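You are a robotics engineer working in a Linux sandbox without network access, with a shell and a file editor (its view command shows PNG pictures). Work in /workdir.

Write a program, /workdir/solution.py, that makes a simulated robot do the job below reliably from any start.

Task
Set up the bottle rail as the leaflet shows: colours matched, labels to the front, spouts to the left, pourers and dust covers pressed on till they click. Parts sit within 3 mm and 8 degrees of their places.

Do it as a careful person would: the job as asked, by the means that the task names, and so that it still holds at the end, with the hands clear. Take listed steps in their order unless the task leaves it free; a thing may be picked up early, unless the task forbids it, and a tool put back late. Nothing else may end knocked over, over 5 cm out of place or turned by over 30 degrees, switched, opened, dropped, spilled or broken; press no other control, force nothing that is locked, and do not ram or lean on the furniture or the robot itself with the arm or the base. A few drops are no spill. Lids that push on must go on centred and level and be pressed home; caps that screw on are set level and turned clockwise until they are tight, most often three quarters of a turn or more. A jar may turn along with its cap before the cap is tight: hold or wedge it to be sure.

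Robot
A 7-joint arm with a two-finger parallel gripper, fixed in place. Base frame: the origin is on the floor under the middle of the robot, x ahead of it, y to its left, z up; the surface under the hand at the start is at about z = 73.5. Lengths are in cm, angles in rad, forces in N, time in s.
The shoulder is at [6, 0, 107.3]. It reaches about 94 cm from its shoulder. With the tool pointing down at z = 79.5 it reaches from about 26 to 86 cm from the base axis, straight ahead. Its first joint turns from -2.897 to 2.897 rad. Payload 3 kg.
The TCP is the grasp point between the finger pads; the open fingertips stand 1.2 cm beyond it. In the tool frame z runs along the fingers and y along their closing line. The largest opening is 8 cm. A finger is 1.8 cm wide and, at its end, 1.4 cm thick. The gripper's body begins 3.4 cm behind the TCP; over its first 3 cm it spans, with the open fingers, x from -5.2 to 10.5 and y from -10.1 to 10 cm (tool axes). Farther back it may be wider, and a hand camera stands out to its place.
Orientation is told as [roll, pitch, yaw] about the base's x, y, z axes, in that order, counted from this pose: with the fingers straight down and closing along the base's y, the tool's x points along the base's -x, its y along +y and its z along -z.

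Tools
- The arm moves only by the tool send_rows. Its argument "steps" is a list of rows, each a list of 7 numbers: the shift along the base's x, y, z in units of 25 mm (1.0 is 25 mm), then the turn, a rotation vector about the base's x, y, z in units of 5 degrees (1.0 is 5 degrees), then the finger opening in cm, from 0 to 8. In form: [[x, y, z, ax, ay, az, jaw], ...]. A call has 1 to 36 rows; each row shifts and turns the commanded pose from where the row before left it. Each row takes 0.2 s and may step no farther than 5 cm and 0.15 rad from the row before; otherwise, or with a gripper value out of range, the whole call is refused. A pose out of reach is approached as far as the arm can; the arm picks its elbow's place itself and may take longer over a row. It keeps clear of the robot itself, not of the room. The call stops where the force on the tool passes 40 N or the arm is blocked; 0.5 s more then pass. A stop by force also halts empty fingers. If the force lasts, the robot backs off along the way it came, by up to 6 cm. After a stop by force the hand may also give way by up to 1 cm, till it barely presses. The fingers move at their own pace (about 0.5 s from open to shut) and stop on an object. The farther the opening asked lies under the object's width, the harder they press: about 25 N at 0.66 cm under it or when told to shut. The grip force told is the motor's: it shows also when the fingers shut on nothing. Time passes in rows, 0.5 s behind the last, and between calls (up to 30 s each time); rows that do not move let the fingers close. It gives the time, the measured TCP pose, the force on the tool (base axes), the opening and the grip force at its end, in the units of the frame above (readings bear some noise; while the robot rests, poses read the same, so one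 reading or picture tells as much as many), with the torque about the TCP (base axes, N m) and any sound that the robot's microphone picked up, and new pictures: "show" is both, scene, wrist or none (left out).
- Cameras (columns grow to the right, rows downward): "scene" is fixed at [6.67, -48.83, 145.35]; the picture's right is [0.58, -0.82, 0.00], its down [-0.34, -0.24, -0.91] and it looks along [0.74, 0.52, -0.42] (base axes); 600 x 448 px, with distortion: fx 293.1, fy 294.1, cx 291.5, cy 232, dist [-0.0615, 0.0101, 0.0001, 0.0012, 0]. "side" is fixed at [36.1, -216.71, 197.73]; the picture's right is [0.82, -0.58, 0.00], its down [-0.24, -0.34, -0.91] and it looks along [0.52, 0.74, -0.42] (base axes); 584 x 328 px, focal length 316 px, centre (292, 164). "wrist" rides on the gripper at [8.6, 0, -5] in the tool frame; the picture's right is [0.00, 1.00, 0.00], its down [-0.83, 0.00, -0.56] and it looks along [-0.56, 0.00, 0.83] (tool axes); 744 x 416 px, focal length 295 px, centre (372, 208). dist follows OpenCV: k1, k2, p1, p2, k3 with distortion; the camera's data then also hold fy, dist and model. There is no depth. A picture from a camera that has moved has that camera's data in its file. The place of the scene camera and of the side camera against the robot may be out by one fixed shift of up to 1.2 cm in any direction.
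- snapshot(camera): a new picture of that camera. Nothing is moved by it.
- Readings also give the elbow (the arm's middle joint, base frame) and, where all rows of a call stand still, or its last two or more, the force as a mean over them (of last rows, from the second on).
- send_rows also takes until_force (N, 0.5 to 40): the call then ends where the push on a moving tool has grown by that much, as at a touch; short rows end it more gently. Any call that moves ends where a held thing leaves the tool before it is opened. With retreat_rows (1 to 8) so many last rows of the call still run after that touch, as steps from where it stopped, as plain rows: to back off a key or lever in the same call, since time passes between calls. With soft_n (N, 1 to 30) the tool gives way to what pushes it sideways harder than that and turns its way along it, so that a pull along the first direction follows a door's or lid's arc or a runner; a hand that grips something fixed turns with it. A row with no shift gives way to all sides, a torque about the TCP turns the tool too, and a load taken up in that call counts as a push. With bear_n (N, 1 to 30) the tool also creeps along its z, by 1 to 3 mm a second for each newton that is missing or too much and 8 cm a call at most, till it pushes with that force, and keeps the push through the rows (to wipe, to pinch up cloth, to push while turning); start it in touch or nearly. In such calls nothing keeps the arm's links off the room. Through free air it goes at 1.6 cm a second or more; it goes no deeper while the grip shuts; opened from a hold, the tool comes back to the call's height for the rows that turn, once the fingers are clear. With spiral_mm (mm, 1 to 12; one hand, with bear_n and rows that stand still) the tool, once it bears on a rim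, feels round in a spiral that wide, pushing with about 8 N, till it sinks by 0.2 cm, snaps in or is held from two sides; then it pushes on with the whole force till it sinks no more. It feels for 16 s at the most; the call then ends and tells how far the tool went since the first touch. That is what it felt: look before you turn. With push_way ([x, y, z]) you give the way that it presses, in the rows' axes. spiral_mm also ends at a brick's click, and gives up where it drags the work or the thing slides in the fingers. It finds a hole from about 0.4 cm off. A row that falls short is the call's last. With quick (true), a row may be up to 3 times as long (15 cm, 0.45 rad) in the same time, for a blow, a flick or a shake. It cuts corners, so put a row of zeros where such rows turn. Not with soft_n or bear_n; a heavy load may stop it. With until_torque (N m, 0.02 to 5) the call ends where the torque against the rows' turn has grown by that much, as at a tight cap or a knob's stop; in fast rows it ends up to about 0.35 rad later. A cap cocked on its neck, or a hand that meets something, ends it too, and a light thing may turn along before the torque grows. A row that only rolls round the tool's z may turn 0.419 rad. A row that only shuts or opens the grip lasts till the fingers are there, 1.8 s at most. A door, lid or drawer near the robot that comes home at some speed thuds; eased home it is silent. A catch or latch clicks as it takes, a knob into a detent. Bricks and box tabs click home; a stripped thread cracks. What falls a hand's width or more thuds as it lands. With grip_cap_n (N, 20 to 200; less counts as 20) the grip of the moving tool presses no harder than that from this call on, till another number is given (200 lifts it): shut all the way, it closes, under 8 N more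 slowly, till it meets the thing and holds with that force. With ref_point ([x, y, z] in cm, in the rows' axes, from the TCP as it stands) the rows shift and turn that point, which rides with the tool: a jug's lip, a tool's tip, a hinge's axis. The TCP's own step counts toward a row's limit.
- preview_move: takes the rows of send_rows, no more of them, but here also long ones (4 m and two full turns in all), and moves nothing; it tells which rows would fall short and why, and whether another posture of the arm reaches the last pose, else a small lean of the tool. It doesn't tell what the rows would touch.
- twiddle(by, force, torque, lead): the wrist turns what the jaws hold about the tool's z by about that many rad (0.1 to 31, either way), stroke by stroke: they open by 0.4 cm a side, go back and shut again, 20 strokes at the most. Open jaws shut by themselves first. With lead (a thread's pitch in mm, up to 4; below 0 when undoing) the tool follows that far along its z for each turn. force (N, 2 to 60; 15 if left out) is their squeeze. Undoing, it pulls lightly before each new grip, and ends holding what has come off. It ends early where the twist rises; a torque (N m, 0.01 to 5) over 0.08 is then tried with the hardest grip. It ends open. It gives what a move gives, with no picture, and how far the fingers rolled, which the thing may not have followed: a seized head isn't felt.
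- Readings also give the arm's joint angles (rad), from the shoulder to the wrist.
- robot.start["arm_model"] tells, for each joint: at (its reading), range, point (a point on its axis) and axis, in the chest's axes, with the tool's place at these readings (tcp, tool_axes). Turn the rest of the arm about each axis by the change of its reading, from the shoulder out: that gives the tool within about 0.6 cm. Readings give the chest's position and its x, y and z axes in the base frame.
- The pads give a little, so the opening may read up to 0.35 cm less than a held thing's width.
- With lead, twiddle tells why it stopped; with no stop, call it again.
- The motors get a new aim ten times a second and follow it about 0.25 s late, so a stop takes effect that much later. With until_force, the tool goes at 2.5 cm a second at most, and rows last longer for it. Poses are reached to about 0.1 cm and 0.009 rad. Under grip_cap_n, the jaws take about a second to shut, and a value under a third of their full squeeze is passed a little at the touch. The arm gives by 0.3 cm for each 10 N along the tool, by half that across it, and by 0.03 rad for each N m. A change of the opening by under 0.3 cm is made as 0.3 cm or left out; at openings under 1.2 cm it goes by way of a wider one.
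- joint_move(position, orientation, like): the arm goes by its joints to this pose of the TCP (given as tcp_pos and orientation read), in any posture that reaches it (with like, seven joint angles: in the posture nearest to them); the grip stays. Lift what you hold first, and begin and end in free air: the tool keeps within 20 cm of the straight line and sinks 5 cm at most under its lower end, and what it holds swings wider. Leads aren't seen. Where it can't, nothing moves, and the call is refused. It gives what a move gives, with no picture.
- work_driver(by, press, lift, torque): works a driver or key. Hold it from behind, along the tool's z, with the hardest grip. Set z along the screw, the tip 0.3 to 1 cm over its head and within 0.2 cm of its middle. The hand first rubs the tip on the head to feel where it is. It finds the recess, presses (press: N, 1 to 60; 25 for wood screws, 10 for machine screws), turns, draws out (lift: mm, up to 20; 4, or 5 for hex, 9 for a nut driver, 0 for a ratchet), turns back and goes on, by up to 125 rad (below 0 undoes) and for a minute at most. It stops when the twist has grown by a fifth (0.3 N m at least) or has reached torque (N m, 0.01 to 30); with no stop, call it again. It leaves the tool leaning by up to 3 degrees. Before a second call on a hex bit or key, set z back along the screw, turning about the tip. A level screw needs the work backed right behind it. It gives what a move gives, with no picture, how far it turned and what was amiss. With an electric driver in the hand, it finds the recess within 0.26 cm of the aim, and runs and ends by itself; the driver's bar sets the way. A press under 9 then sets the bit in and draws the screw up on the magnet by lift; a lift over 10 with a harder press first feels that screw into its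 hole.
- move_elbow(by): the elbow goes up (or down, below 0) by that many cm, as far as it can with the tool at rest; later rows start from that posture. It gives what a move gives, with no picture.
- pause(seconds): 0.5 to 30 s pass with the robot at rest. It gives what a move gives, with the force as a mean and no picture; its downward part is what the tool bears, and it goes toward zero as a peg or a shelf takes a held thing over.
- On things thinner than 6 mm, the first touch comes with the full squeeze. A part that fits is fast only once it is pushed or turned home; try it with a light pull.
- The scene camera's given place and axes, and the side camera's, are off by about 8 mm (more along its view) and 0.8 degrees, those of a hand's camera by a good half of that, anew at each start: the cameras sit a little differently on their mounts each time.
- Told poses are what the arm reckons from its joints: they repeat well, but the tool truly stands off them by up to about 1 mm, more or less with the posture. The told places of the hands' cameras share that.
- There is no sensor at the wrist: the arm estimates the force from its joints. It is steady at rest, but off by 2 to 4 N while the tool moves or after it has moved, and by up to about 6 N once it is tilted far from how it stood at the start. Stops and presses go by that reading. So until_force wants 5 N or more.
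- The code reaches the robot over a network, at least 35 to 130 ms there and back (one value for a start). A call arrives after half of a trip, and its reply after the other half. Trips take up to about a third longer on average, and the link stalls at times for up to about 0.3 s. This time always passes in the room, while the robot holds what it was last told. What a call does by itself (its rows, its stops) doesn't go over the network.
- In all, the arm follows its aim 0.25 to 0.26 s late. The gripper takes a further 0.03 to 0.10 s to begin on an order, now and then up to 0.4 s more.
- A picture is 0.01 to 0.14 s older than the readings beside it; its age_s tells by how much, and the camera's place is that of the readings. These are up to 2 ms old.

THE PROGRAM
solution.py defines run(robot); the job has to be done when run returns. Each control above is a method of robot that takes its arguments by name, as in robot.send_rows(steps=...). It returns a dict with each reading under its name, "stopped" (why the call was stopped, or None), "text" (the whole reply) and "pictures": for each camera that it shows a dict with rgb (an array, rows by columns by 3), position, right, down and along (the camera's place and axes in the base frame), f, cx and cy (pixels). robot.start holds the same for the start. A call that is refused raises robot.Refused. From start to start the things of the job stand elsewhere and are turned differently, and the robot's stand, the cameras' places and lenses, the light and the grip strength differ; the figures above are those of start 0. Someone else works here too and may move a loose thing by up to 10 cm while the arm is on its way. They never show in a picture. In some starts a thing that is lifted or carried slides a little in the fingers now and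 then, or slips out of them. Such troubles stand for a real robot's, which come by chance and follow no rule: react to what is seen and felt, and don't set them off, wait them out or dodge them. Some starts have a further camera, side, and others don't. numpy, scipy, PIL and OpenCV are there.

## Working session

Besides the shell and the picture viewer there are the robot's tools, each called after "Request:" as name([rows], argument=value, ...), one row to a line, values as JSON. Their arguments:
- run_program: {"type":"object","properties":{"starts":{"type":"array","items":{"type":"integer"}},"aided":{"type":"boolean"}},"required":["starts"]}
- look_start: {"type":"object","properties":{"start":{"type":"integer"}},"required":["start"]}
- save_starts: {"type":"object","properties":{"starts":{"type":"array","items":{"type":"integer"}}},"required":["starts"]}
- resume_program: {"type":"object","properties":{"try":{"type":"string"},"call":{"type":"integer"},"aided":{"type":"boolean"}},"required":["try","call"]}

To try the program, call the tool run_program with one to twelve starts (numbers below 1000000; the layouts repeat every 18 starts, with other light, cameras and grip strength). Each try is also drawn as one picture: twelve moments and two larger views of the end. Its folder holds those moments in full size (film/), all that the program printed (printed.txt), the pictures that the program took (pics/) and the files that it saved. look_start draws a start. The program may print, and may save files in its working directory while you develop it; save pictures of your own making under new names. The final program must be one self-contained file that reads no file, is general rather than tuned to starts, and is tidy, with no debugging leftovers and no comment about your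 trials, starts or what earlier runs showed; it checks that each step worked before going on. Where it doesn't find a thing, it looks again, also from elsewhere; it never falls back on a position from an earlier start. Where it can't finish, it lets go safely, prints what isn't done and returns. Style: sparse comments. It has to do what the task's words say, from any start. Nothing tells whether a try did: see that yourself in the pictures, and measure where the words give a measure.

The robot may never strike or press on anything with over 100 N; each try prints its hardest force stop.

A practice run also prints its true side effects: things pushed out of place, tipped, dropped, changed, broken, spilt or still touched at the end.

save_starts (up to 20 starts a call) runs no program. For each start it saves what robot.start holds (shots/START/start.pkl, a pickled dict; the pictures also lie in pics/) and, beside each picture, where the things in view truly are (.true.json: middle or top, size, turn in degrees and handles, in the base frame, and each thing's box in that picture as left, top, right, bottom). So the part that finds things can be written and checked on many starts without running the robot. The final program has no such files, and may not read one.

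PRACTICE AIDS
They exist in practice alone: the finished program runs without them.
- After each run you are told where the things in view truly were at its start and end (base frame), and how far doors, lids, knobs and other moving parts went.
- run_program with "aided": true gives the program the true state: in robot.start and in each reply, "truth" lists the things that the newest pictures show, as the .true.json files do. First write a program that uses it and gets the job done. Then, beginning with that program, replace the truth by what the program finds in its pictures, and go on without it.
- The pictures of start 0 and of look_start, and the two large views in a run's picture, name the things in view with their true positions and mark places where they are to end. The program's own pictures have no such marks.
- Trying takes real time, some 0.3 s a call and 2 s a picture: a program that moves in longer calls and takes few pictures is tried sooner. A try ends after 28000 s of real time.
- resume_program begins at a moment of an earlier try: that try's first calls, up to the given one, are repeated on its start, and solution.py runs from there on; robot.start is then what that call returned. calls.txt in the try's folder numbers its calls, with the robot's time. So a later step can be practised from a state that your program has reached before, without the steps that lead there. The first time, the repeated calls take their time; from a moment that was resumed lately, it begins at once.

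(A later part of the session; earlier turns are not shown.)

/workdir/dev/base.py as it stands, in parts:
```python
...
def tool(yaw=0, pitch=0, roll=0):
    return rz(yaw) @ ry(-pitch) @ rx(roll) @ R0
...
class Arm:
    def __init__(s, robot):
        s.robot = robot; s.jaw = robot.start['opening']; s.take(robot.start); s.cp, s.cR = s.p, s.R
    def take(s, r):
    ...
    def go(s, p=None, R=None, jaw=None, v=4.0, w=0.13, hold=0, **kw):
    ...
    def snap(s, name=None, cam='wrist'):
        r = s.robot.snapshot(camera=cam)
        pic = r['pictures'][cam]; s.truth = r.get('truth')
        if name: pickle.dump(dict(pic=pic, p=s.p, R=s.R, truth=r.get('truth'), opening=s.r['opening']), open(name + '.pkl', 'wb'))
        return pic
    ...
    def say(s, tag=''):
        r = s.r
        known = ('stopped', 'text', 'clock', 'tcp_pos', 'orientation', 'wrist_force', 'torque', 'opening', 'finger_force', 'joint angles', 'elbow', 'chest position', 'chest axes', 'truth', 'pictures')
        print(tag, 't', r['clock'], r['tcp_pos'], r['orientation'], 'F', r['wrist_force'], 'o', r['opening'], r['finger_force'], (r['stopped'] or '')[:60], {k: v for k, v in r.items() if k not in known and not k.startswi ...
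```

View /workdir/v/a.png

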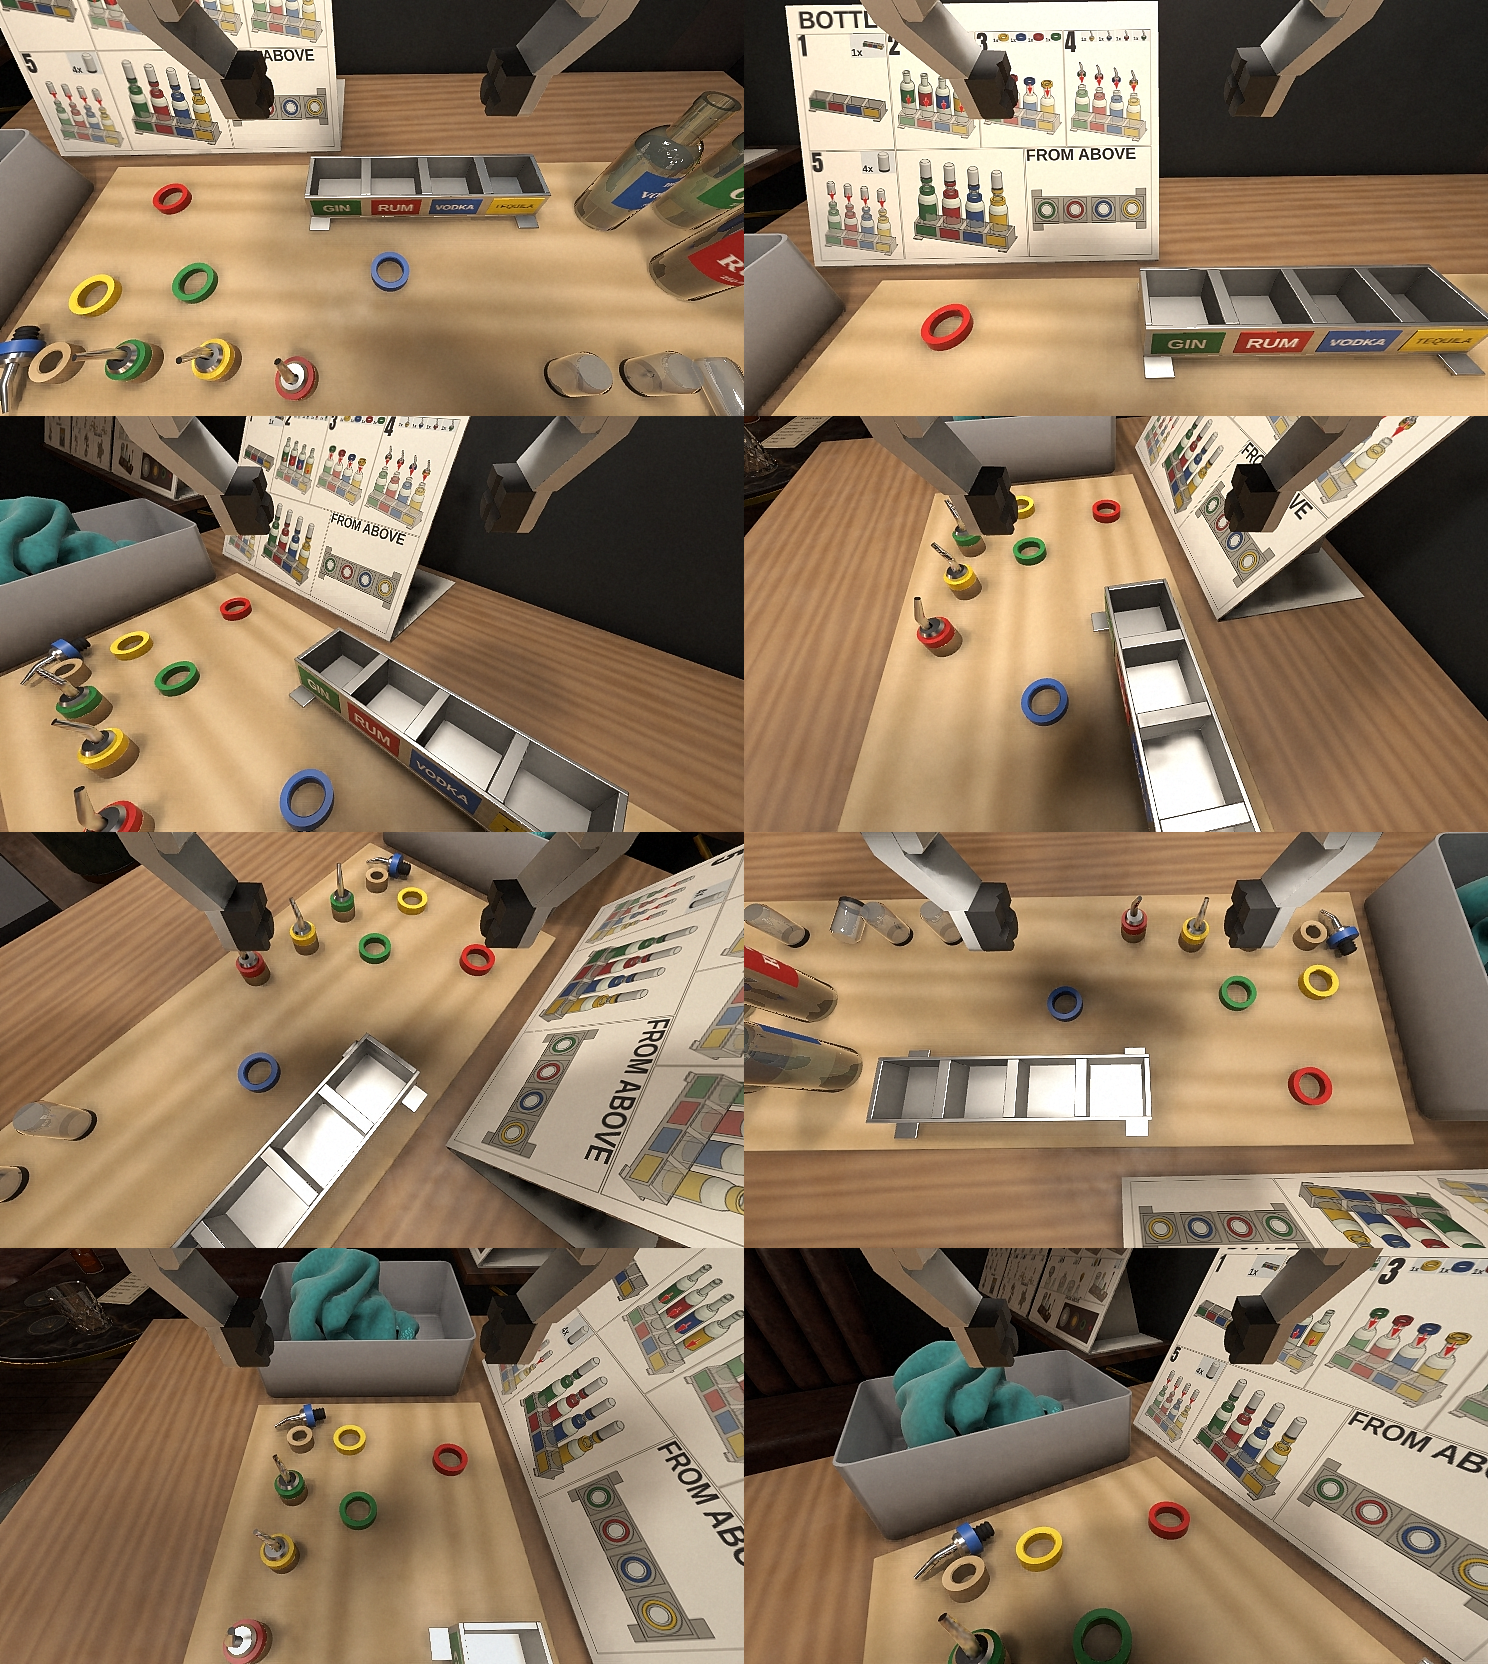

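View /workdir/start0/pics/000_scene.png

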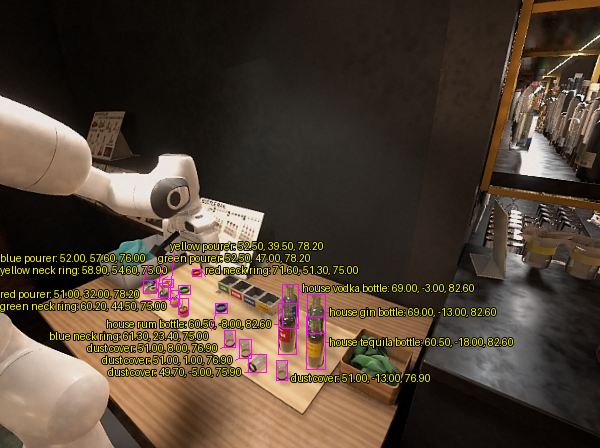

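```bash
cd /workdir; df -h . | tail -1; cp dev/base.py solution.py; cat >> solution.py <<'E'

def run(robot):
    a = Arm(robot); out = []
    def view(p, yaw, pitch=0, roll=0, jaw=8):
        r = a.go(np.array(p) + sh, tool(yaw, pitch, roll), jaw=jaw, hold=2, v=4.5, w=0.14)
        pic = dict(a.snap()); pic['png'] = cv2.imencode('.png', pic.pop('rgb'))[1]
        out.append(dict(pic=pic, p=a.p, R=a.R, truth=a.truth, opening=a.r['opening'], sh=sh, q=a.r['joint angles']))
        if r['stopped'] or np.linalg.norm(a.p - p - sh) > 0.3: a.say('short %d' % (len(out) - 1))
    sh = np.zeros(3)
    a.go([a.p[0], a.p[1], 106])
    view((58, 17, 106), 0)
    red = [t for t in a.truth if t['name'] == 'red pourer'][0]['centre']
    sh = np.array([red[0] - 51, red[1] - 32, 0]).round()
    view((60, 19, 99), 0, 25)
    view((60, 19, 99), 0, 25, jaw=2)
    view((56, 46, 99), 0, 0)
    view((62, 40, 99), 0, 30)
    view((62, 40, 100), 45, 10)
    view((60, 46, 100), 90, 0)
    view((66, 36, 102), 135, 0)
    view((62, 42, 102), 180, -10)
    view((66, 22, 102), 90, -20)
    view((70, 36, 102), 0, -25)
    view((66, 34, 102), -45, 10)
    view((65, 10, 101), -80, 15)
    view((54, -9, 99), 0, 15)
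    view((52, -3, 96), 0, -10)
    view((52, -8, 96), 90, -10)
    view((65, -28, 101), 90, 15)
    view((78, -10, 102), 165, 5)
    view((58, 10, 96), 40, 20)
    view((58, 16, 90), 0, -15)
    view((58, 16, 90), 0, -15, jaw=3)
    view((58, 16, 90), 0, -15, jaw=0)
    pickle.dump(out, open('survey.pkl', 'wb'))
E
```

```text
/dev/vda        252G  1.7G   80G   3% /
```

Request:
run_program(starts=[0,1,2,3,4,5,6,7,8], aided=true)

```text
start 0: the program ran to its end; ended at 54 s after 45 calls; force stops 0; side effects: none; picture: runs/010_start0/film.png
truly, at the start (base frame, cm): house gin bottle middle [69.0, -13.0, 82.6], turned -78.0 degrees; green neck ring middle [60.2, 44.5, 75.0], turned 33.0 degrees; house rum bottle middle [60.5, -8.0, 82.6], turned -110.0 degrees; red neck ring middle [71.6, 51.3, 75.0], turned -172.0 degrees; house vodka bottle middle [69.0, -3.0, 82.6], turned -65.0 degrees; blue neck ring middle [61.3, 23.4, 75.0], turned 58.0 degrees; house tequila bottle middle [60.5, -18.0, 82.6], turned -98.0 degrees; yellow neck ring middle [58.9, 54.6, 75.0], turned -110.0 degrees; green pourer middle [52.5, 47.0, 78.2], turned -50.0 degrees; dust cover middle [51.0, 8.0, 76.9], turned -90.0 degrees; red pourer middle [51.0, 32.0, 78.2], turned -150.0 degrees; dust cover middle [51.0, 1.0, 76.9], turned -90.0 degrees; blue pourer middle [52.0, 57.6, 76.0], turned -164.0 degrees; dust cover middle [49.7, -5.0, 75.9], turned 87.0 degrees; yellow pourer middle [52.5, 39.5, 78.2], turned -15.0 degrees; dust cover middle [51.0, -13.0, 76.9], turned -90.0 degrees
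truly, at the end (base frame, cm): house gin bottle middle [69.0, -13.0, 82.6], turned -78.0 degrees; green neck ring middle [60.2, 44.5, 75.0], turned 33.0 degrees; house rum bottle middle [60.5, -8.0, 82.6], turned -110.0 degrees; red neck ring middle [71.6, 51.3, 75.0], turned -172.0 degrees; house vodka bottle middle [69.0, -3.0, 82.6], turned -65.0 degrees; blue neck ring middle [61.3, 23.4, 75.0], turned 58.0 degrees; house tequila bottle middle [60.5, -18.0, 82.6], turned -98.0 degrees; yellow neck ring middle [58.9, 54.6, 75.0], turned -110.0 degrees; green pourer middle [52.5, 47.0, 78.2], turned -50.0 degrees; dust cover middle [51.0, 8.0, 76.9], turned -90.0 degrees; red pourer middle [51.0, 32.0, 78.2], turned -150.0 degrees; dust cover middle [51.0, 1.0, 76.9], turned -90.0 degrees; blue pourer middle [52.0, 57.6, 76.0], turned -164.0 degrees; dust cover middle [49.7, -5.0, 75.9], turned 87.0 degrees; yellow pourer middle [52.5, 39.5, 78.2], turned -15.0 degrees; dust cover middle [51.0, -13.0, 76.9], turned -90.0 degrees
short 10 t 25.5 [69.14, 33.16, 101.94] [0.043, 0.349, 0.33] F [-0.7, -0.7, -0.1] o 8.0 0.1  {'out of reach, approached as far as the arm can': 'row 10 (row 10: the arm is stretched; short by 0.6 cm and 0.052 rad)'}

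start 1: the program ran to its end; ended at 56 s after 45 calls; force stops 0; side effects: none; picture: runs/010_start1/film.png
truly, at the start (base frame, cm): house gin bottle middle [75.2, -17.4, 82.6], turned 88.0 degrees; green neck ring middle [67.4, 50.8, 75.0], turned 33.0 degrees; house rum bottle middle [65.5, -13.0, 82.6], turned -110.0 degrees; red neck ring middle [79.8, 39.8, 75.0], turned -149.0 degrees; house vodka bottle middle [74.0, -8.0, 82.6], turned -65.0 degrees; blue neck ring middle [66.9, 19.7, 75.0], turned -5.0 degrees; house tequila bottle middle [66.5, -24.0, 82.6], turned -48.0 degrees; yellow neck ring middle [66.4, 32.9, 75.0], turned 126.0 degrees; green pourer middle [57.5, 42.0, 78.2], turned -50.0 degrees; dust cover middle [56.0, 3.0, 76.9], turned -90.0 degrees; red pourer middle [56.0, 27.0, 78.2], turned -150.0 degrees; dust cover middle [55.7, -2.5, 75.9], turned 46.0 degrees; blue pourer middle [57.5, 49.5, 78.2], turned -70.0 degrees; dust cover middle [56.0, -11.0, 76.9], turned -90.0 degrees; yellow pourer middle [57.5, 34.5, 78.2], turned -15.0 degrees; dust cover middle [56.0, -18.0, 76.9], turned -90.0 degrees
truly, at the end (base frame, cm): house gin bottle middle [75.2, -17.4, 82.6], turned 88.0 degrees; green neck ring middle [67.4, 50.8, 75.0], turned 33.0 degrees; house rum bottle middle [65.5, -13.0, 82.6], turned -110.0 degrees; red neck ring middle [79.8, 39.8, 75.0], turned -149.0 degrees; house vodka bottle middle [74.0, -8.0, 82.6], turned -65.0 degrees; blue neck ring middle [66.9, 19.7, 75.0], turned -5.0 degrees; house tequila bottle middle [66.5, -24.0, 82.6], turned -48.0 degrees; yellow neck ring middle [66.4, 32.9, 75.0], turned 126.0 degrees; green pourer middle [57.5, 42.0, 78.2], turned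 -50.0 degrees; dust cover middle [56.0, 3.0, 76.9], turned -90.0 degrees; red pourer middle [56.0, 27.0, 78.2], turned -150.0 degrees; dust cover middle [55.7, -2.5, 75.9], turned 46.0 degrees; blue pourer middle [57.5, 49.5, 78.2], turned -70.0 degrees; dust cover middle [56.0, -11.0, 76.9], turned -90.0 degrees; yellow pourer middle [57.5, 34.5, 78.2], turned -15.0 degrees; dust cover middle [56.0, -18.0, 76.9], turned -90.0 degrees
short 10 t 26.6 [73.44, 25.78, 101.97] [0.044, 0.298, 0.595] F [0.4, 0.8, -0.7] o 7.99 0.0  {'out of reach, approached as far as the arm can': 'row 8 (row 8: the arm is stretched; short by 0.6 cm and 0.07 rad)'}
short 17 t 46.2 [81.3, -17.35, 101.78] [-0.017, -0.086, 2.721] F [-1.7, -0.6, -1.4] o 7.99 0.0  {'out of reach, approached as far as the arm can': 'row 9 (row 9: the arm is stretched; short by 0.6 cm and 0.035 rad)'}

start 2: the program crashed; ended at 0 s after 1 calls; force stops 0; side effects: none; picture: runs/010_start2/film.png
truly, at the start (base frame, cm): house gin bottle middle [69.0, -8.0, 82.6], turned -78.0 degrees; green neck ring middle [67.5, 46.7, 75.0], turned 88.0 degrees; house rum bottle middle [60.3, -1.1, 82.6], turned 99.0 degrees; red neck ring middle [70.8, 59.2, 75.0], turned -145.0 degrees; house vodka bottle middle [69.0, 2.0, 82.6], turned -65.0 degrees; blue neck ring middle [74.4, 42.1, 75.0], turned 176.0 degrees; house tequila bottle middle [60.5, -13.0, 82.6], turned -98.0 degrees; yellow neck ring middle [45.1, 63.4, 75.0], turned 141.0 degrees; green pourer middle [52.5, 52.0, 78.2], turned -50.0 degrees; dust cover middle [51.0, 13.0, 76.9], turned -90.0 degrees; red pourer middle [51.0, 37.0, 78.2], turned -150.0 degrees; dust cover middle [51.0, 6.0, 76.9], turned -90.0 degrees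; blue pourer middle [52.5, 59.5, 78.2], turned -70.0 degrees; dust cover middle [51.0, -1.0, 76.9], turned -90.0 degrees; yellow pourer middle [52.5, 44.5, 78.2], turned -15.0 degrees; dust cover middle [51.0, -8.0, 76.9], turned -90.0 degrees
truly, at the end (base frame, cm): house gin bottle middle [69.0, -8.0, 82.6], turned -78.0 degrees; green neck ring middle [67.5, 46.7, 75.0], turned 88.0 degrees; house rum bottle middle [60.3, -1.1, 82.6], turned 99.0 degrees; red neck ring middle [70.8, 59.2, 75.0], turned -145.0 degrees; house vodka bottle middle [69.0, 2.0, 82.6], turned -65.0 degrees; blue neck ring middle [74.4, 42.1, 75.0], turned 176.0 degrees; house tequila bottle middle [60.5, -13.0, 82.6], turned -98.0 degrees; yellow neck ring middle [45.1, 63.4, 75.0], turned 141.0 degrees; green pourer middle [52.5, 52.0, 78.2], turned -50.0 degrees; dust cover middle [51.0, 13.0, 76.9], turned -90.0 degrees; red pourer middle [51.0, 37.0, 78.2], turned -150.0 degrees; dust cover middle [51.0, 6.0, 76.9], turned -90.0 degrees; blue pourer middle [52.5, 59.5, 78.2], turned -70.0 degrees; dust cover middle [51.0, -1.0, 76.9], turned -90.0 degrees; yellow pourer middle [52.5, 44.5, 78.2], turned -15.0 degrees; dust cover middle [51.0, -8.0, 76.9], turned -90.0 degrees
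Traceback (most recent call last):
  File "solution.py", line 72, in run
    a.go([a.p[0], a.p[1], 106])
    ~~~~^^^^^^^^^^^^^^^^^^^^^^^
  File "solution.py", line 38, in go
    r = s.take(s.robot.send_rows(steps=rows[i:i+36], **kw))
               ~~~~~~~~~~~~~~~~~^^^^^^^^^^^^^^^^^^^^^^^^^^
Refused: 8.01 is not a number from 0 to 8

start 3: the program ran to its end; ended at 59 s after 45 calls; force stops 0; side effects: none; picture: runs/010_start3/film.png
truly, at the start (base frame, cm): house gin bottle middle [68.8, -11.8, 82.6], turned -176.0 degrees; green neck ring middle [59.0, 42.7, 75.0], turned -93.0 degrees; house rum bottle middle [60.5, -8.0, 82.6], turned -110.0 degrees; red neck ring middle [71.0, 57.3, 75.0], turned -74.0 degrees; house vodka bottle middle [70.0, -1.5, 82.6], turned -99.0 degrees; blue neck ring middle [71.4, 41.4, 75.0], turned -156.0 degrees; house tequila bottle middle [60.5, -18.0, 82.6], turned -98.0 degrees; yellow neck ring middle [46.5, 57.7, 75.0], turned 96.0 degrees; green pourer middle [52.5, 47.0, 78.2], turned -50.0 degrees; dust cover middle [51.0, 8.0, 76.9], turned -90.0 degrees; red pourer middle [51.0, 32.0, 78.2], turned -150.0 degrees; dust cover middle [51.0, 1.0, 76.9], turned -90.0 degrees; blue pourer middle [55.9, 60.1, 76.0], turned 64.0 degrees; dust cover middle [51.0, -6.0, 76.9], turned -90.0 degrees; yellow pourer middle [52.5, 39.5, 78.2], turned -15.0 degrees; dust cover middle [51.0, -13.0, 76.9], turned -90.0 degrees
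truly, at the end (base frame, cm): house gin bottle middle [68.8, -11.8, 82.6], turned -176.0 degrees; green neck ring middle [59.0, 42.7, 75.0], turned -93.0 degrees; house rum bottle middle [60.5, -8.0, 82.6], turned -110.0 degrees; red neck ring middle [71.0, 57.3, 75.0], turned -74.0 degrees; house vodka bottle middle [70.0, -1.5, 82.6], turned -99.0 degrees; blue neck ring middle [71.4, 41.4, 75.0], turned -156.0 degrees; house tequila bottle middle [60.5, -18.0, 82.6], turned -98.0 degrees; yellow neck ring middle [46.5, 57.7, 75.0], turned 96.0 degrees; green pourer middle [52.5, 47.0, 78.2], turned -50.0 degrees; dust cover middle [51.0, 8.0, 76.9], turned -90.0 degrees; red pourer middle [51.0, 32.0, 78.2], turned -150.0 degrees; dust cover middle [51.0, 1.0, 76.9], turned -90.0 degrees; blue pourer middle [55.9, 60.1, 76.0], turned 64.0 degrees; dust cover middle [51.0, -6.0, 76.9], turned -90.0 degrees; yellow pourer middle [52.5, 39.5, 78.2], turned -15.0 degrees; dust cover middle [51.0, -13.0, 76.9], turned -90.0 degrees
short 10 t 28.0 [69.03, 33.21, 101.99] [0.04, 0.352, 0.317] F [0.6, 0.2, -0.9] o 7.98 0.1  {'out of reach, approached as far as the arm can': 'row 10 (row 10: the arm is stretched; short by 0.5 cm and 0.052 rad)'}

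start 4: the program ran to its end; ended at 58 s after 45 calls; force stops 0; side effects: none; picture: runs/010_start4/film.png
truly, at the start (base frame, cm): house gin bottle middle [68.4, -13.8, 82.6], turned -161.0 degrees; green neck ring middle [62.7, 51.8, 75.0], turned -21.0 degrees; house rum bottle middle [59.2, -8.5, 82.6], turned -165.0 degrees; red neck ring middle [69.6, 53.1, 75.0], turned 65.0 degrees; house vodka bottle middle [69.0, -3.0, 82.6], turned -65.0 degrees; blue neck ring middle [68.5, 40.0, 75.0], turned -90.0 degrees; house tequila bottle middle [60.3, -18.8, 82.6], turned 78.0 degrees; yellow neck ring middle [59.5, 33.3, 75.0], turned 2.0 degrees; green pourer middle [52.5, 47.0, 78.2], turned -50.0 degrees; dust cover middle [51.0, 8.0, 76.9], turned -90.0 degrees; red pourer middle [51.0, 32.0, 78.2], turned -150.0 degrees; dust cover middle [51.0, 1.0, 76.9], turned -90.0 degrees; blue pourer middle [53.0, 59.3, 76.0], turned 45.0 degrees; dust cover middle [51.0, -6.0, 76.9], turned -90.0 degrees; yellow pourer middle [52.5, 39.5, 78.2], turned -15.0 degrees; dust cover middle [50.1, -13.3, 75.9], turned 127.0 degrees
truly, at the end (base frame, cm): house gin bottle middle [68.4, -13.8, 82.6], turned -161.0 degrees; green neck ring middle [62.7, 51.8, 75.0], turned -21.0 degrees; house rum bottle middle [59.2, -8.5, 82.6], turned -165.0 degrees; red neck ring middle [69.6, 53.1, 75.0], turned 65.0 degrees; house vodka bottle middle [69.0, -3.0, 82.6], turned -65.0 degrees; blue neck ring middle [68.5, 40.0, 75.0], turned -90.0 degrees; house tequila bottle middle [60.3, -18.8, 82.6], turned 78.0 degrees; yellow neck ring middle [59.5, 33.3, 75.0], turned 2.0 degrees; green pourer middle [52.5, 47.0, 78.2], turned -50.0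 degrees; dust cover middle [51.0, 8.0, 76.9], turned -90.0 degrees; red pourer middle [51.0, 32.0, 78.2], turned -150.0 degrees; dust cover middle [51.0, 1.0, 76.9], turned -90.0 degrees; blue pourer middle [53.0, 59.3, 76.0], turned 45.0 degrees; dust cover middle [51.0, -6.0, 76.9], turned -90.0 degrees; yellow pourer middle [52.5, 39.5, 78.2], turned -15.0 degrees; dust cover middle [50.1, -13.3, 75.9], turned 127.0 degrees
short 10 t 27.5 [69.08, 33.2, 102.0] [0.045, 0.351, 0.326] F [-0.1, -0.9, -0.8] o 8.0 0.0  {'out of reach, approached as far as the arm can': 'row 10 (row 10: the arm is stretched; short by 0.6 cm and 0.052 rad)'}

start 5: the program ran to its end; ended at 56 s after 45 calls; force stops 0; side effects: none; picture: runs/010_start5/film.png
truly, at the start (base frame, cm): house gin bottle middle [69.0, -23.0, 82.6], turned -78.0 degrees; green neck ring middle [61.6, 26.8, 75.0], turned -113.0 degrees; house rum bottle middle [60.5, -18.0, 82.6], turned -110.0 degrees; red neck ring middle [68.6, 44.8, 75.0], turned -114.0 degrees; house vodka bottle middle [69.0, -13.0, 82.6], turned -65.0 degrees; blue neck ring middle [69.3, 27.6, 75.0], turned -98.0 degrees; house tequila bottle middle [60.5, -28.0, 82.6], turned -98.0 degrees; yellow neck ring middle [59.4, 36.3, 75.0], turned 5.0 degrees; green pourer middle [52.5, 37.0, 78.2], turned -50.0 degrees; dust cover middle [51.0, -2.0, 76.9], turned -90.0 degrees; red pourer middle [51.0, 22.0, 78.2], turned -150.0 degrees; dust cover middle [49.3, -7.5, 75.9], turned 1.0 degrees; blue pourer middle [52.5, 44.5, 78.2], turned -70.0 degrees; dust cover middle [50.8, -17.7, 75.9], turned 0.0 degrees; yellow pourer middle [52.5, 29.5, 78.2], turned -15.0 degrees; dust cover middle [50.8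, -24.8, 75.9], turned -128.0 degrees
truly, at the end (base frame, cm): house gin bottle middle [69.0, -23.0, 82.6], turned -78.0 degrees; green neck ring middle [61.6, 26.8, 75.0], turned -113.0 degrees; house rum bottle middle [60.5, -18.0, 82.6], turned -110.0 degrees; red neck ring middle [68.6, 44.8, 75.0], turned -114.0 degrees; house vodka bottle middle [69.0, -13.0, 82.6], turned -65.0 degrees; blue neck ring middle [69.3, 27.6, 75.0], turned -98.0 degrees; house tequila bottle middle [60.5, -28.0, 82.6], turned -98.0 degrees; yellow neck ring middle [59.4, 36.3, 75.0], turned 5.0 degrees; green pourer middle [52.5, 37.0, 78.2], turned -50.0 degrees; dust cover middle [51.0, -2.0, 76.9], turned -90.0 degrees; red pourer middle [51.0, 22.0, 78.2], turned -150.0 degrees; dust cover middle [49.3, -7.5, 75.9], turned 1.0 degrees; blue pourer middle [52.5, 44.5, 78.2], turned -70.0 degrees; dust cover middle [50.8, -17.7, 75.9], turned 0.0 degrees; yellow pourer middle [52.5, 29.5, 78.2], turned -15.0 degrees; dust cover middle [50.8, -24.8, 75.9], turned -128.0 degrees

start 6: the program ran to its end; ended at 58 s after 45 calls; force stops 0; side effects: none; picture: runs/010_start6/film.png
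truly, at the start (base frame, cm): house gin bottle middle [74.0, -13.0, 82.6], turned -78.0 degrees; green neck ring middle [69.5, 59.0, 75.0], turned 132.0 degrees; house rum bottle middle [65.5, -8.0, 82.6], turned -110.0 degrees; red neck ring middle [76.9, 48.2, 75.0], turned -45.0 degrees; house vodka bottle middle [74.0, -3.0, 82.6], turned -65.0 degrees; blue neck ring middle [67.5, 26.6, 75.0], turned -24.0 degrees; house tequila bottle middle [64.7, -19.0, 82.6], turned 134.0 degrees; yellow neck ring middle [65.4, 52.1, 75.0], turned 2.0 degrees; green pourer middle [57.5, 47.0, 78.2], turned -50.0 degrees; dust cover middle [56.0, 8.0, 76.9], turned -90.0 degrees; red pourer middle [56.0, 32.0, 78.2], turned -150.0 degrees; dust cover middle [56.0, 1.0, 76.9], turned -90.0 degrees; blue pourer middle [57.2, 58.8, 76.0], turned 146.0 degrees; dust cover middle [56.0, -6.0, 76.9], turned -90.0 degrees; yellow pourer middle [57.5, 39.5, 78.2], turned -15.0 degrees; dust cover middle [56.0, -13.0, 76.9], turned -90.0 degrees
truly, at the end (base frame, cm): house gin bottle middle [74.0, -13.0, 82.6], turned -78.0 degrees; green neck ring middle [69.5, 59.0, 75.0], turned 132.0 degrees; house rum bottle middle [65.5, -8.0, 82.6], turned -110.0 degrees; red neck ring middle [76.9, 48.2, 75.0], turned -45.0 degrees; house vodka bottle middle [74.0, -3.0, 82.6], turned -65.0 degrees; blue neck ring middle [67.5, 26.6, 75.0], turned -24.0 degrees; house tequila bottle middle [64.7, -19.0, 82.6], turned 134.0 degrees; yellow neck ring middle [65.4, 52.1, 75.0], turned 2.0 degrees; green pourer middle [57.5, 47.0, 78.2], turned -50.0 degrees; dust cover middle [56.0, 8.0, 76.9], turned -90.0 degrees; red pourer middle [56.0, 32.0, 78.2], turned -150.0 degrees; dust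 cover middle [56.0, 1.0, 76.9], turned -90.0 degrees; blue pourer middle [57.2, 58.8, 76.0], turned 146.0 degrees; dust cover middle [56.0, -6.0, 76.9], turned -90.0 degrees; yellow pourer middle [57.5, 39.5, 78.2], turned -15.0 degrees; dust cover middle [56.0, -13.0, 76.9], turned -90.0 degrees
short 10 t 26.7 [72.83, 29.07, 101.95] [0.033, 0.275, 0.782] F [0.7, -0.2, -1.9] o 8.0 0.1  {'out of reach, approached as far as the arm can': 'row 7 (row 7: the arm is stretched; short by 1.2 cm and 0.122 rad)'}
short 17 t 46.9 [82.44, -10.92, 101.92] [-0.004, -0.084, 2.822] F [0.1, -0.8, -2.0] o 8.0 0.2  {'out of reach, approached as far as the arm can': 'row 10 (row 10: the arm is stretched; short by 1.0 cm and 0.052 rad)'}

start 7: the program ran to its end; ended at 57 s after 45 calls; force stops 0; side effects: none; picture: runs/010_start7/film.png
truly, at the start (base frame, cm): house gin bottle middle [69.0, -13.0, 82.6], turned -78.0 degrees; green neck ring middle [58.7, 57.0, 75.0], turned 8.0 degrees; house rum bottle middle [60.5, -8.0, 82.6], turned -110.0 degrees; red neck ring middle [75.1, 42.8, 75.0], turned -109.0 degrees; house vodka bottle middle [69.0, -3.0, 82.6], turned -65.0 degrees; blue neck ring middle [73.8, 48.9, 75.0], turned -88.0 degrees; house tequila bottle middle [60.5, -18.0, 82.6], turned -98.0 degrees; yellow neck ring middle [66.4, 58.9, 75.0], turned 81.0 degrees; green pourer middle [52.5, 47.0, 78.2], turned -50.0 degrees; dust cover middle [51.0, 8.0, 76.9], turned -90.0 degrees; red pourer middle [51.0, 32.0, 78.2], turned -150.0 degrees; dust cover middle [51.0, 1.0, 76.9], turned -90.0 degrees; blue pourer middle [52.5, 54.5, 78.2], turned -70.0 degrees; dust cover middle [51.0, -6.0, 76.9], turned -90.0 degrees; yellow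 pourer middle [52.5, 39.5, 78.2], turned -15.0 degrees; dust cover middle [51.0, -13.0, 76.9], turned -90.0 degrees
truly, at the end (base frame, cm): house gin bottle middle [69.0, -13.0, 82.6], turned -78.0 degrees; green neck ring middle [58.7, 57.0, 75.0], turned 8.0 degrees; house rum bottle middle [60.5, -8.0, 82.6], turned -110.0 degrees; red neck ring middle [75.1, 42.8, 75.0], turned -109.0 degrees; house vodka bottle middle [69.0, -3.0, 82.6], turned -65.0 degrees; blue neck ring middle [73.8, 48.9, 75.0], turned -88.0 degrees; house tequila bottle middle [60.5, -18.0, 82.6], turned -98.0 degrees; yellow neck ring middle [66.4, 58.9, 75.0], turned 81.0 degrees; green pourer middle [52.5, 47.0, 78.2], turned -50.0 degrees; dust cover middle [51.0, 8.0, 76.9], turned -90.0 degrees; red pourer middle [51.0, 32.0, 78.2], turned -150.0 degrees; dust cover middle [51.0, 1.0, 76.9], turned -90.0 degrees; blue pourer middle [52.5, 54.5, 78.2], turned -70.0 degrees; dust cover middle [51.0, -6.0, 76.9], turned -90.0 degrees; yellow pourer middle [52.5, 39.5, 78.2], turned -15.0 degrees; dust cover middle [51.0, -13.0, 76.9], turned -90.0 degrees
short 10 t 27.2 [69.14, 33.12, 101.96] [0.042, 0.351, 0.316] F [1.1, 0.4, 1.2] o 8.0 0.0  {'out of reach, approached as far as the arm can': 'row 10 (row 10: the arm is stretched; short by 0.6 cm and 0.052 rad)'}

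start 8: the program ran to its end; ended at 58 s after 45 calls; force stops 0; side effects: none; picture: runs/010_start8/film.png
truly, at the start (base frame, cm): house gin bottle middle [74.0, -13.0, 82.6], turned -78.0 degrees; green neck ring middle [69.3, 58.2, 75.0], turned -165.0 degrees; house rum bottle middle [65.5, -8.0, 82.6], turned -110.0 degrees; red neck ring middle [74.0, 46.1, 75.0], turned 24.0 degrees; house vodka bottle middle [74.0, -3.0, 82.6], turned -65.0 degrees; blue neck ring middle [76.0, 37.2, 75.0], turned -63.0 degrees; house tequila bottle middle [65.5, -18.0, 82.6], turned -98.0 degrees; yellow neck ring middle [67.5, 35.0, 75.0], turned 81.0 degrees; green pourer middle [59.1, 51.9, 76.0], turned -141.0 degrees; dust cover middle [56.0, 8.0, 76.9], turned -90.0 degrees; red pourer middle [56.0, 32.0, 78.2], turned -150.0 degrees; dust cover middle [56.0, 1.0, 76.9], turned -90.0 degrees; blue pourer middle [58.7, 59.8, 76.0], turned -35.0 degrees; dust cover middle [56.0, -6.0, 76.9], turned -90.0 degrees; yellow pourer middle [57.5, 39.5, 78.2], turned -15.0 degrees; dust cover middle [56.0, -13.0, 76.9], turned -90.0 degrees
truly, at the end (base frame, cm): house gin bottle middle [74.0, -13.0, 82.6], turned -78.0 degrees; green neck ring middle [69.3, 58.2, 75.0], turned -165.0 degrees; house rum bottle middle [65.5, -8.0, 82.6], turned -110.0 degrees; red neck ring middle [74.0, 46.1, 75.0], turned 24.0 degrees; house vodka bottle middle [74.0, -3.0, 82.6], turned -65.0 degrees; blue neck ring middle [76.0, 37.2, 75.0], turned -63.0 degrees; house tequila bottle middle [65.5, -18.0, 82.6], turned -98.0 degrees; yellow neck ring middle [67.5, 35.0, 75.0], turned 81.0 degrees; green pourer middle [59.1, 51.9, 76.0], turned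 -141.0 degrees; dust cover middle [56.0, 8.0, 76.9], turned -90.0 degrees; red pourer middle [56.0, 32.0, 78.2], turned -150.0 degrees; dust cover middle [56.0, 1.0, 76.9], turned -90.0 degrees; blue pourer middle [58.7, 59.8, 76.0], turned -35.0 degrees; dust cover middle [56.0, -6.0, 76.9], turned -90.0 degrees; yellow pourer middle [57.5, 39.5, 78.2], turned -15.0 degrees; dust cover middle [56.0, -13.0, 76.9], turned -90.0 degrees
short 10 t 26.6 [72.88, 28.99, 101.98] [0.035, 0.277, 0.791] F [0.8, 1.1, 0.9] o 7.96 0.1  {'out of reach, approached as far as the arm can': 'row 7 (row 7: the arm is stretched; short by 1.3 cm and 0.14 rad)'}
short 17 t 46.8 [82.43, -10.71, 101.91] [-0.009, -0.084, 2.828] F [-1.3, 1.5, -1.6] o 7.96 0.0  {'out of reach, approached as far as the arm can': 'row 10 (row 10: the arm is stretched; short by 0.9 cm and 0.052 rad)'}
short 18 t 51.4 [62.38, 9.27, 95.83] [0.009, -0.349, 0.647] F [2.1, -0.4, -0.3] o 7.96 0.0  {'mean force': [1.48, -0.2, -0.18]}
short 19 t 54.0 [62.35, 15.3, 89.76] [-0.029, 0.266, -0.053] F [2.0, -0.1, 0.2] o 7.96 0.0  {'mean force': [0.59, 0.33, 0.76]}
short 20 t 55.8 [62.36, 15.3, 89.77] [-0.029, 0.264, -0.053] F [2.1, -0.2, 0.3] o 3.01 0.0  {'mean force': [2.12, -0.14, 0.2]}
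short 21 t 57.4 [62.36, 15.3, 89.77] [-0.029, 0.264, -0.053] F [2.1, -0.2, 0.1] o 0.0 30.8  {'mean force': [2.11, -0.13, 0.22]}
```

```bash
cd /workdir; sed -i "s/s.jaw = robot.start\['opening'\]/s.jaw = 8.0/" solution.py dev/base.py; sed -i "s/view((70, 36, 102), 0, -25)/view((60, 28, 100), 0, -22)/; s/view((78, -10, 102), 165, 5)/view((74, -10, 101), 165, -5)/" solution.py; grep -n "s.jaw = 8.0" solution.py; ls runs/010_start0 runs/010_start0/pics | head -20
```

```text
22:        s.robot = robot; s.jaw = 8.0; s.take(robot.start); s.cp, s.cR = s.p, s.R
runs/010_start0:
calls.txt
film
film.png
pics
printed.txt
solution.py
survey.pkl

runs/010_start0/pics:
000_scene.json
000_scene.png
000_side.json
000_side.png
000_wrist.json
000_wrist.png
003_wrist.json
003_wrist.png
005_wrist.json
005_wrist.png
```

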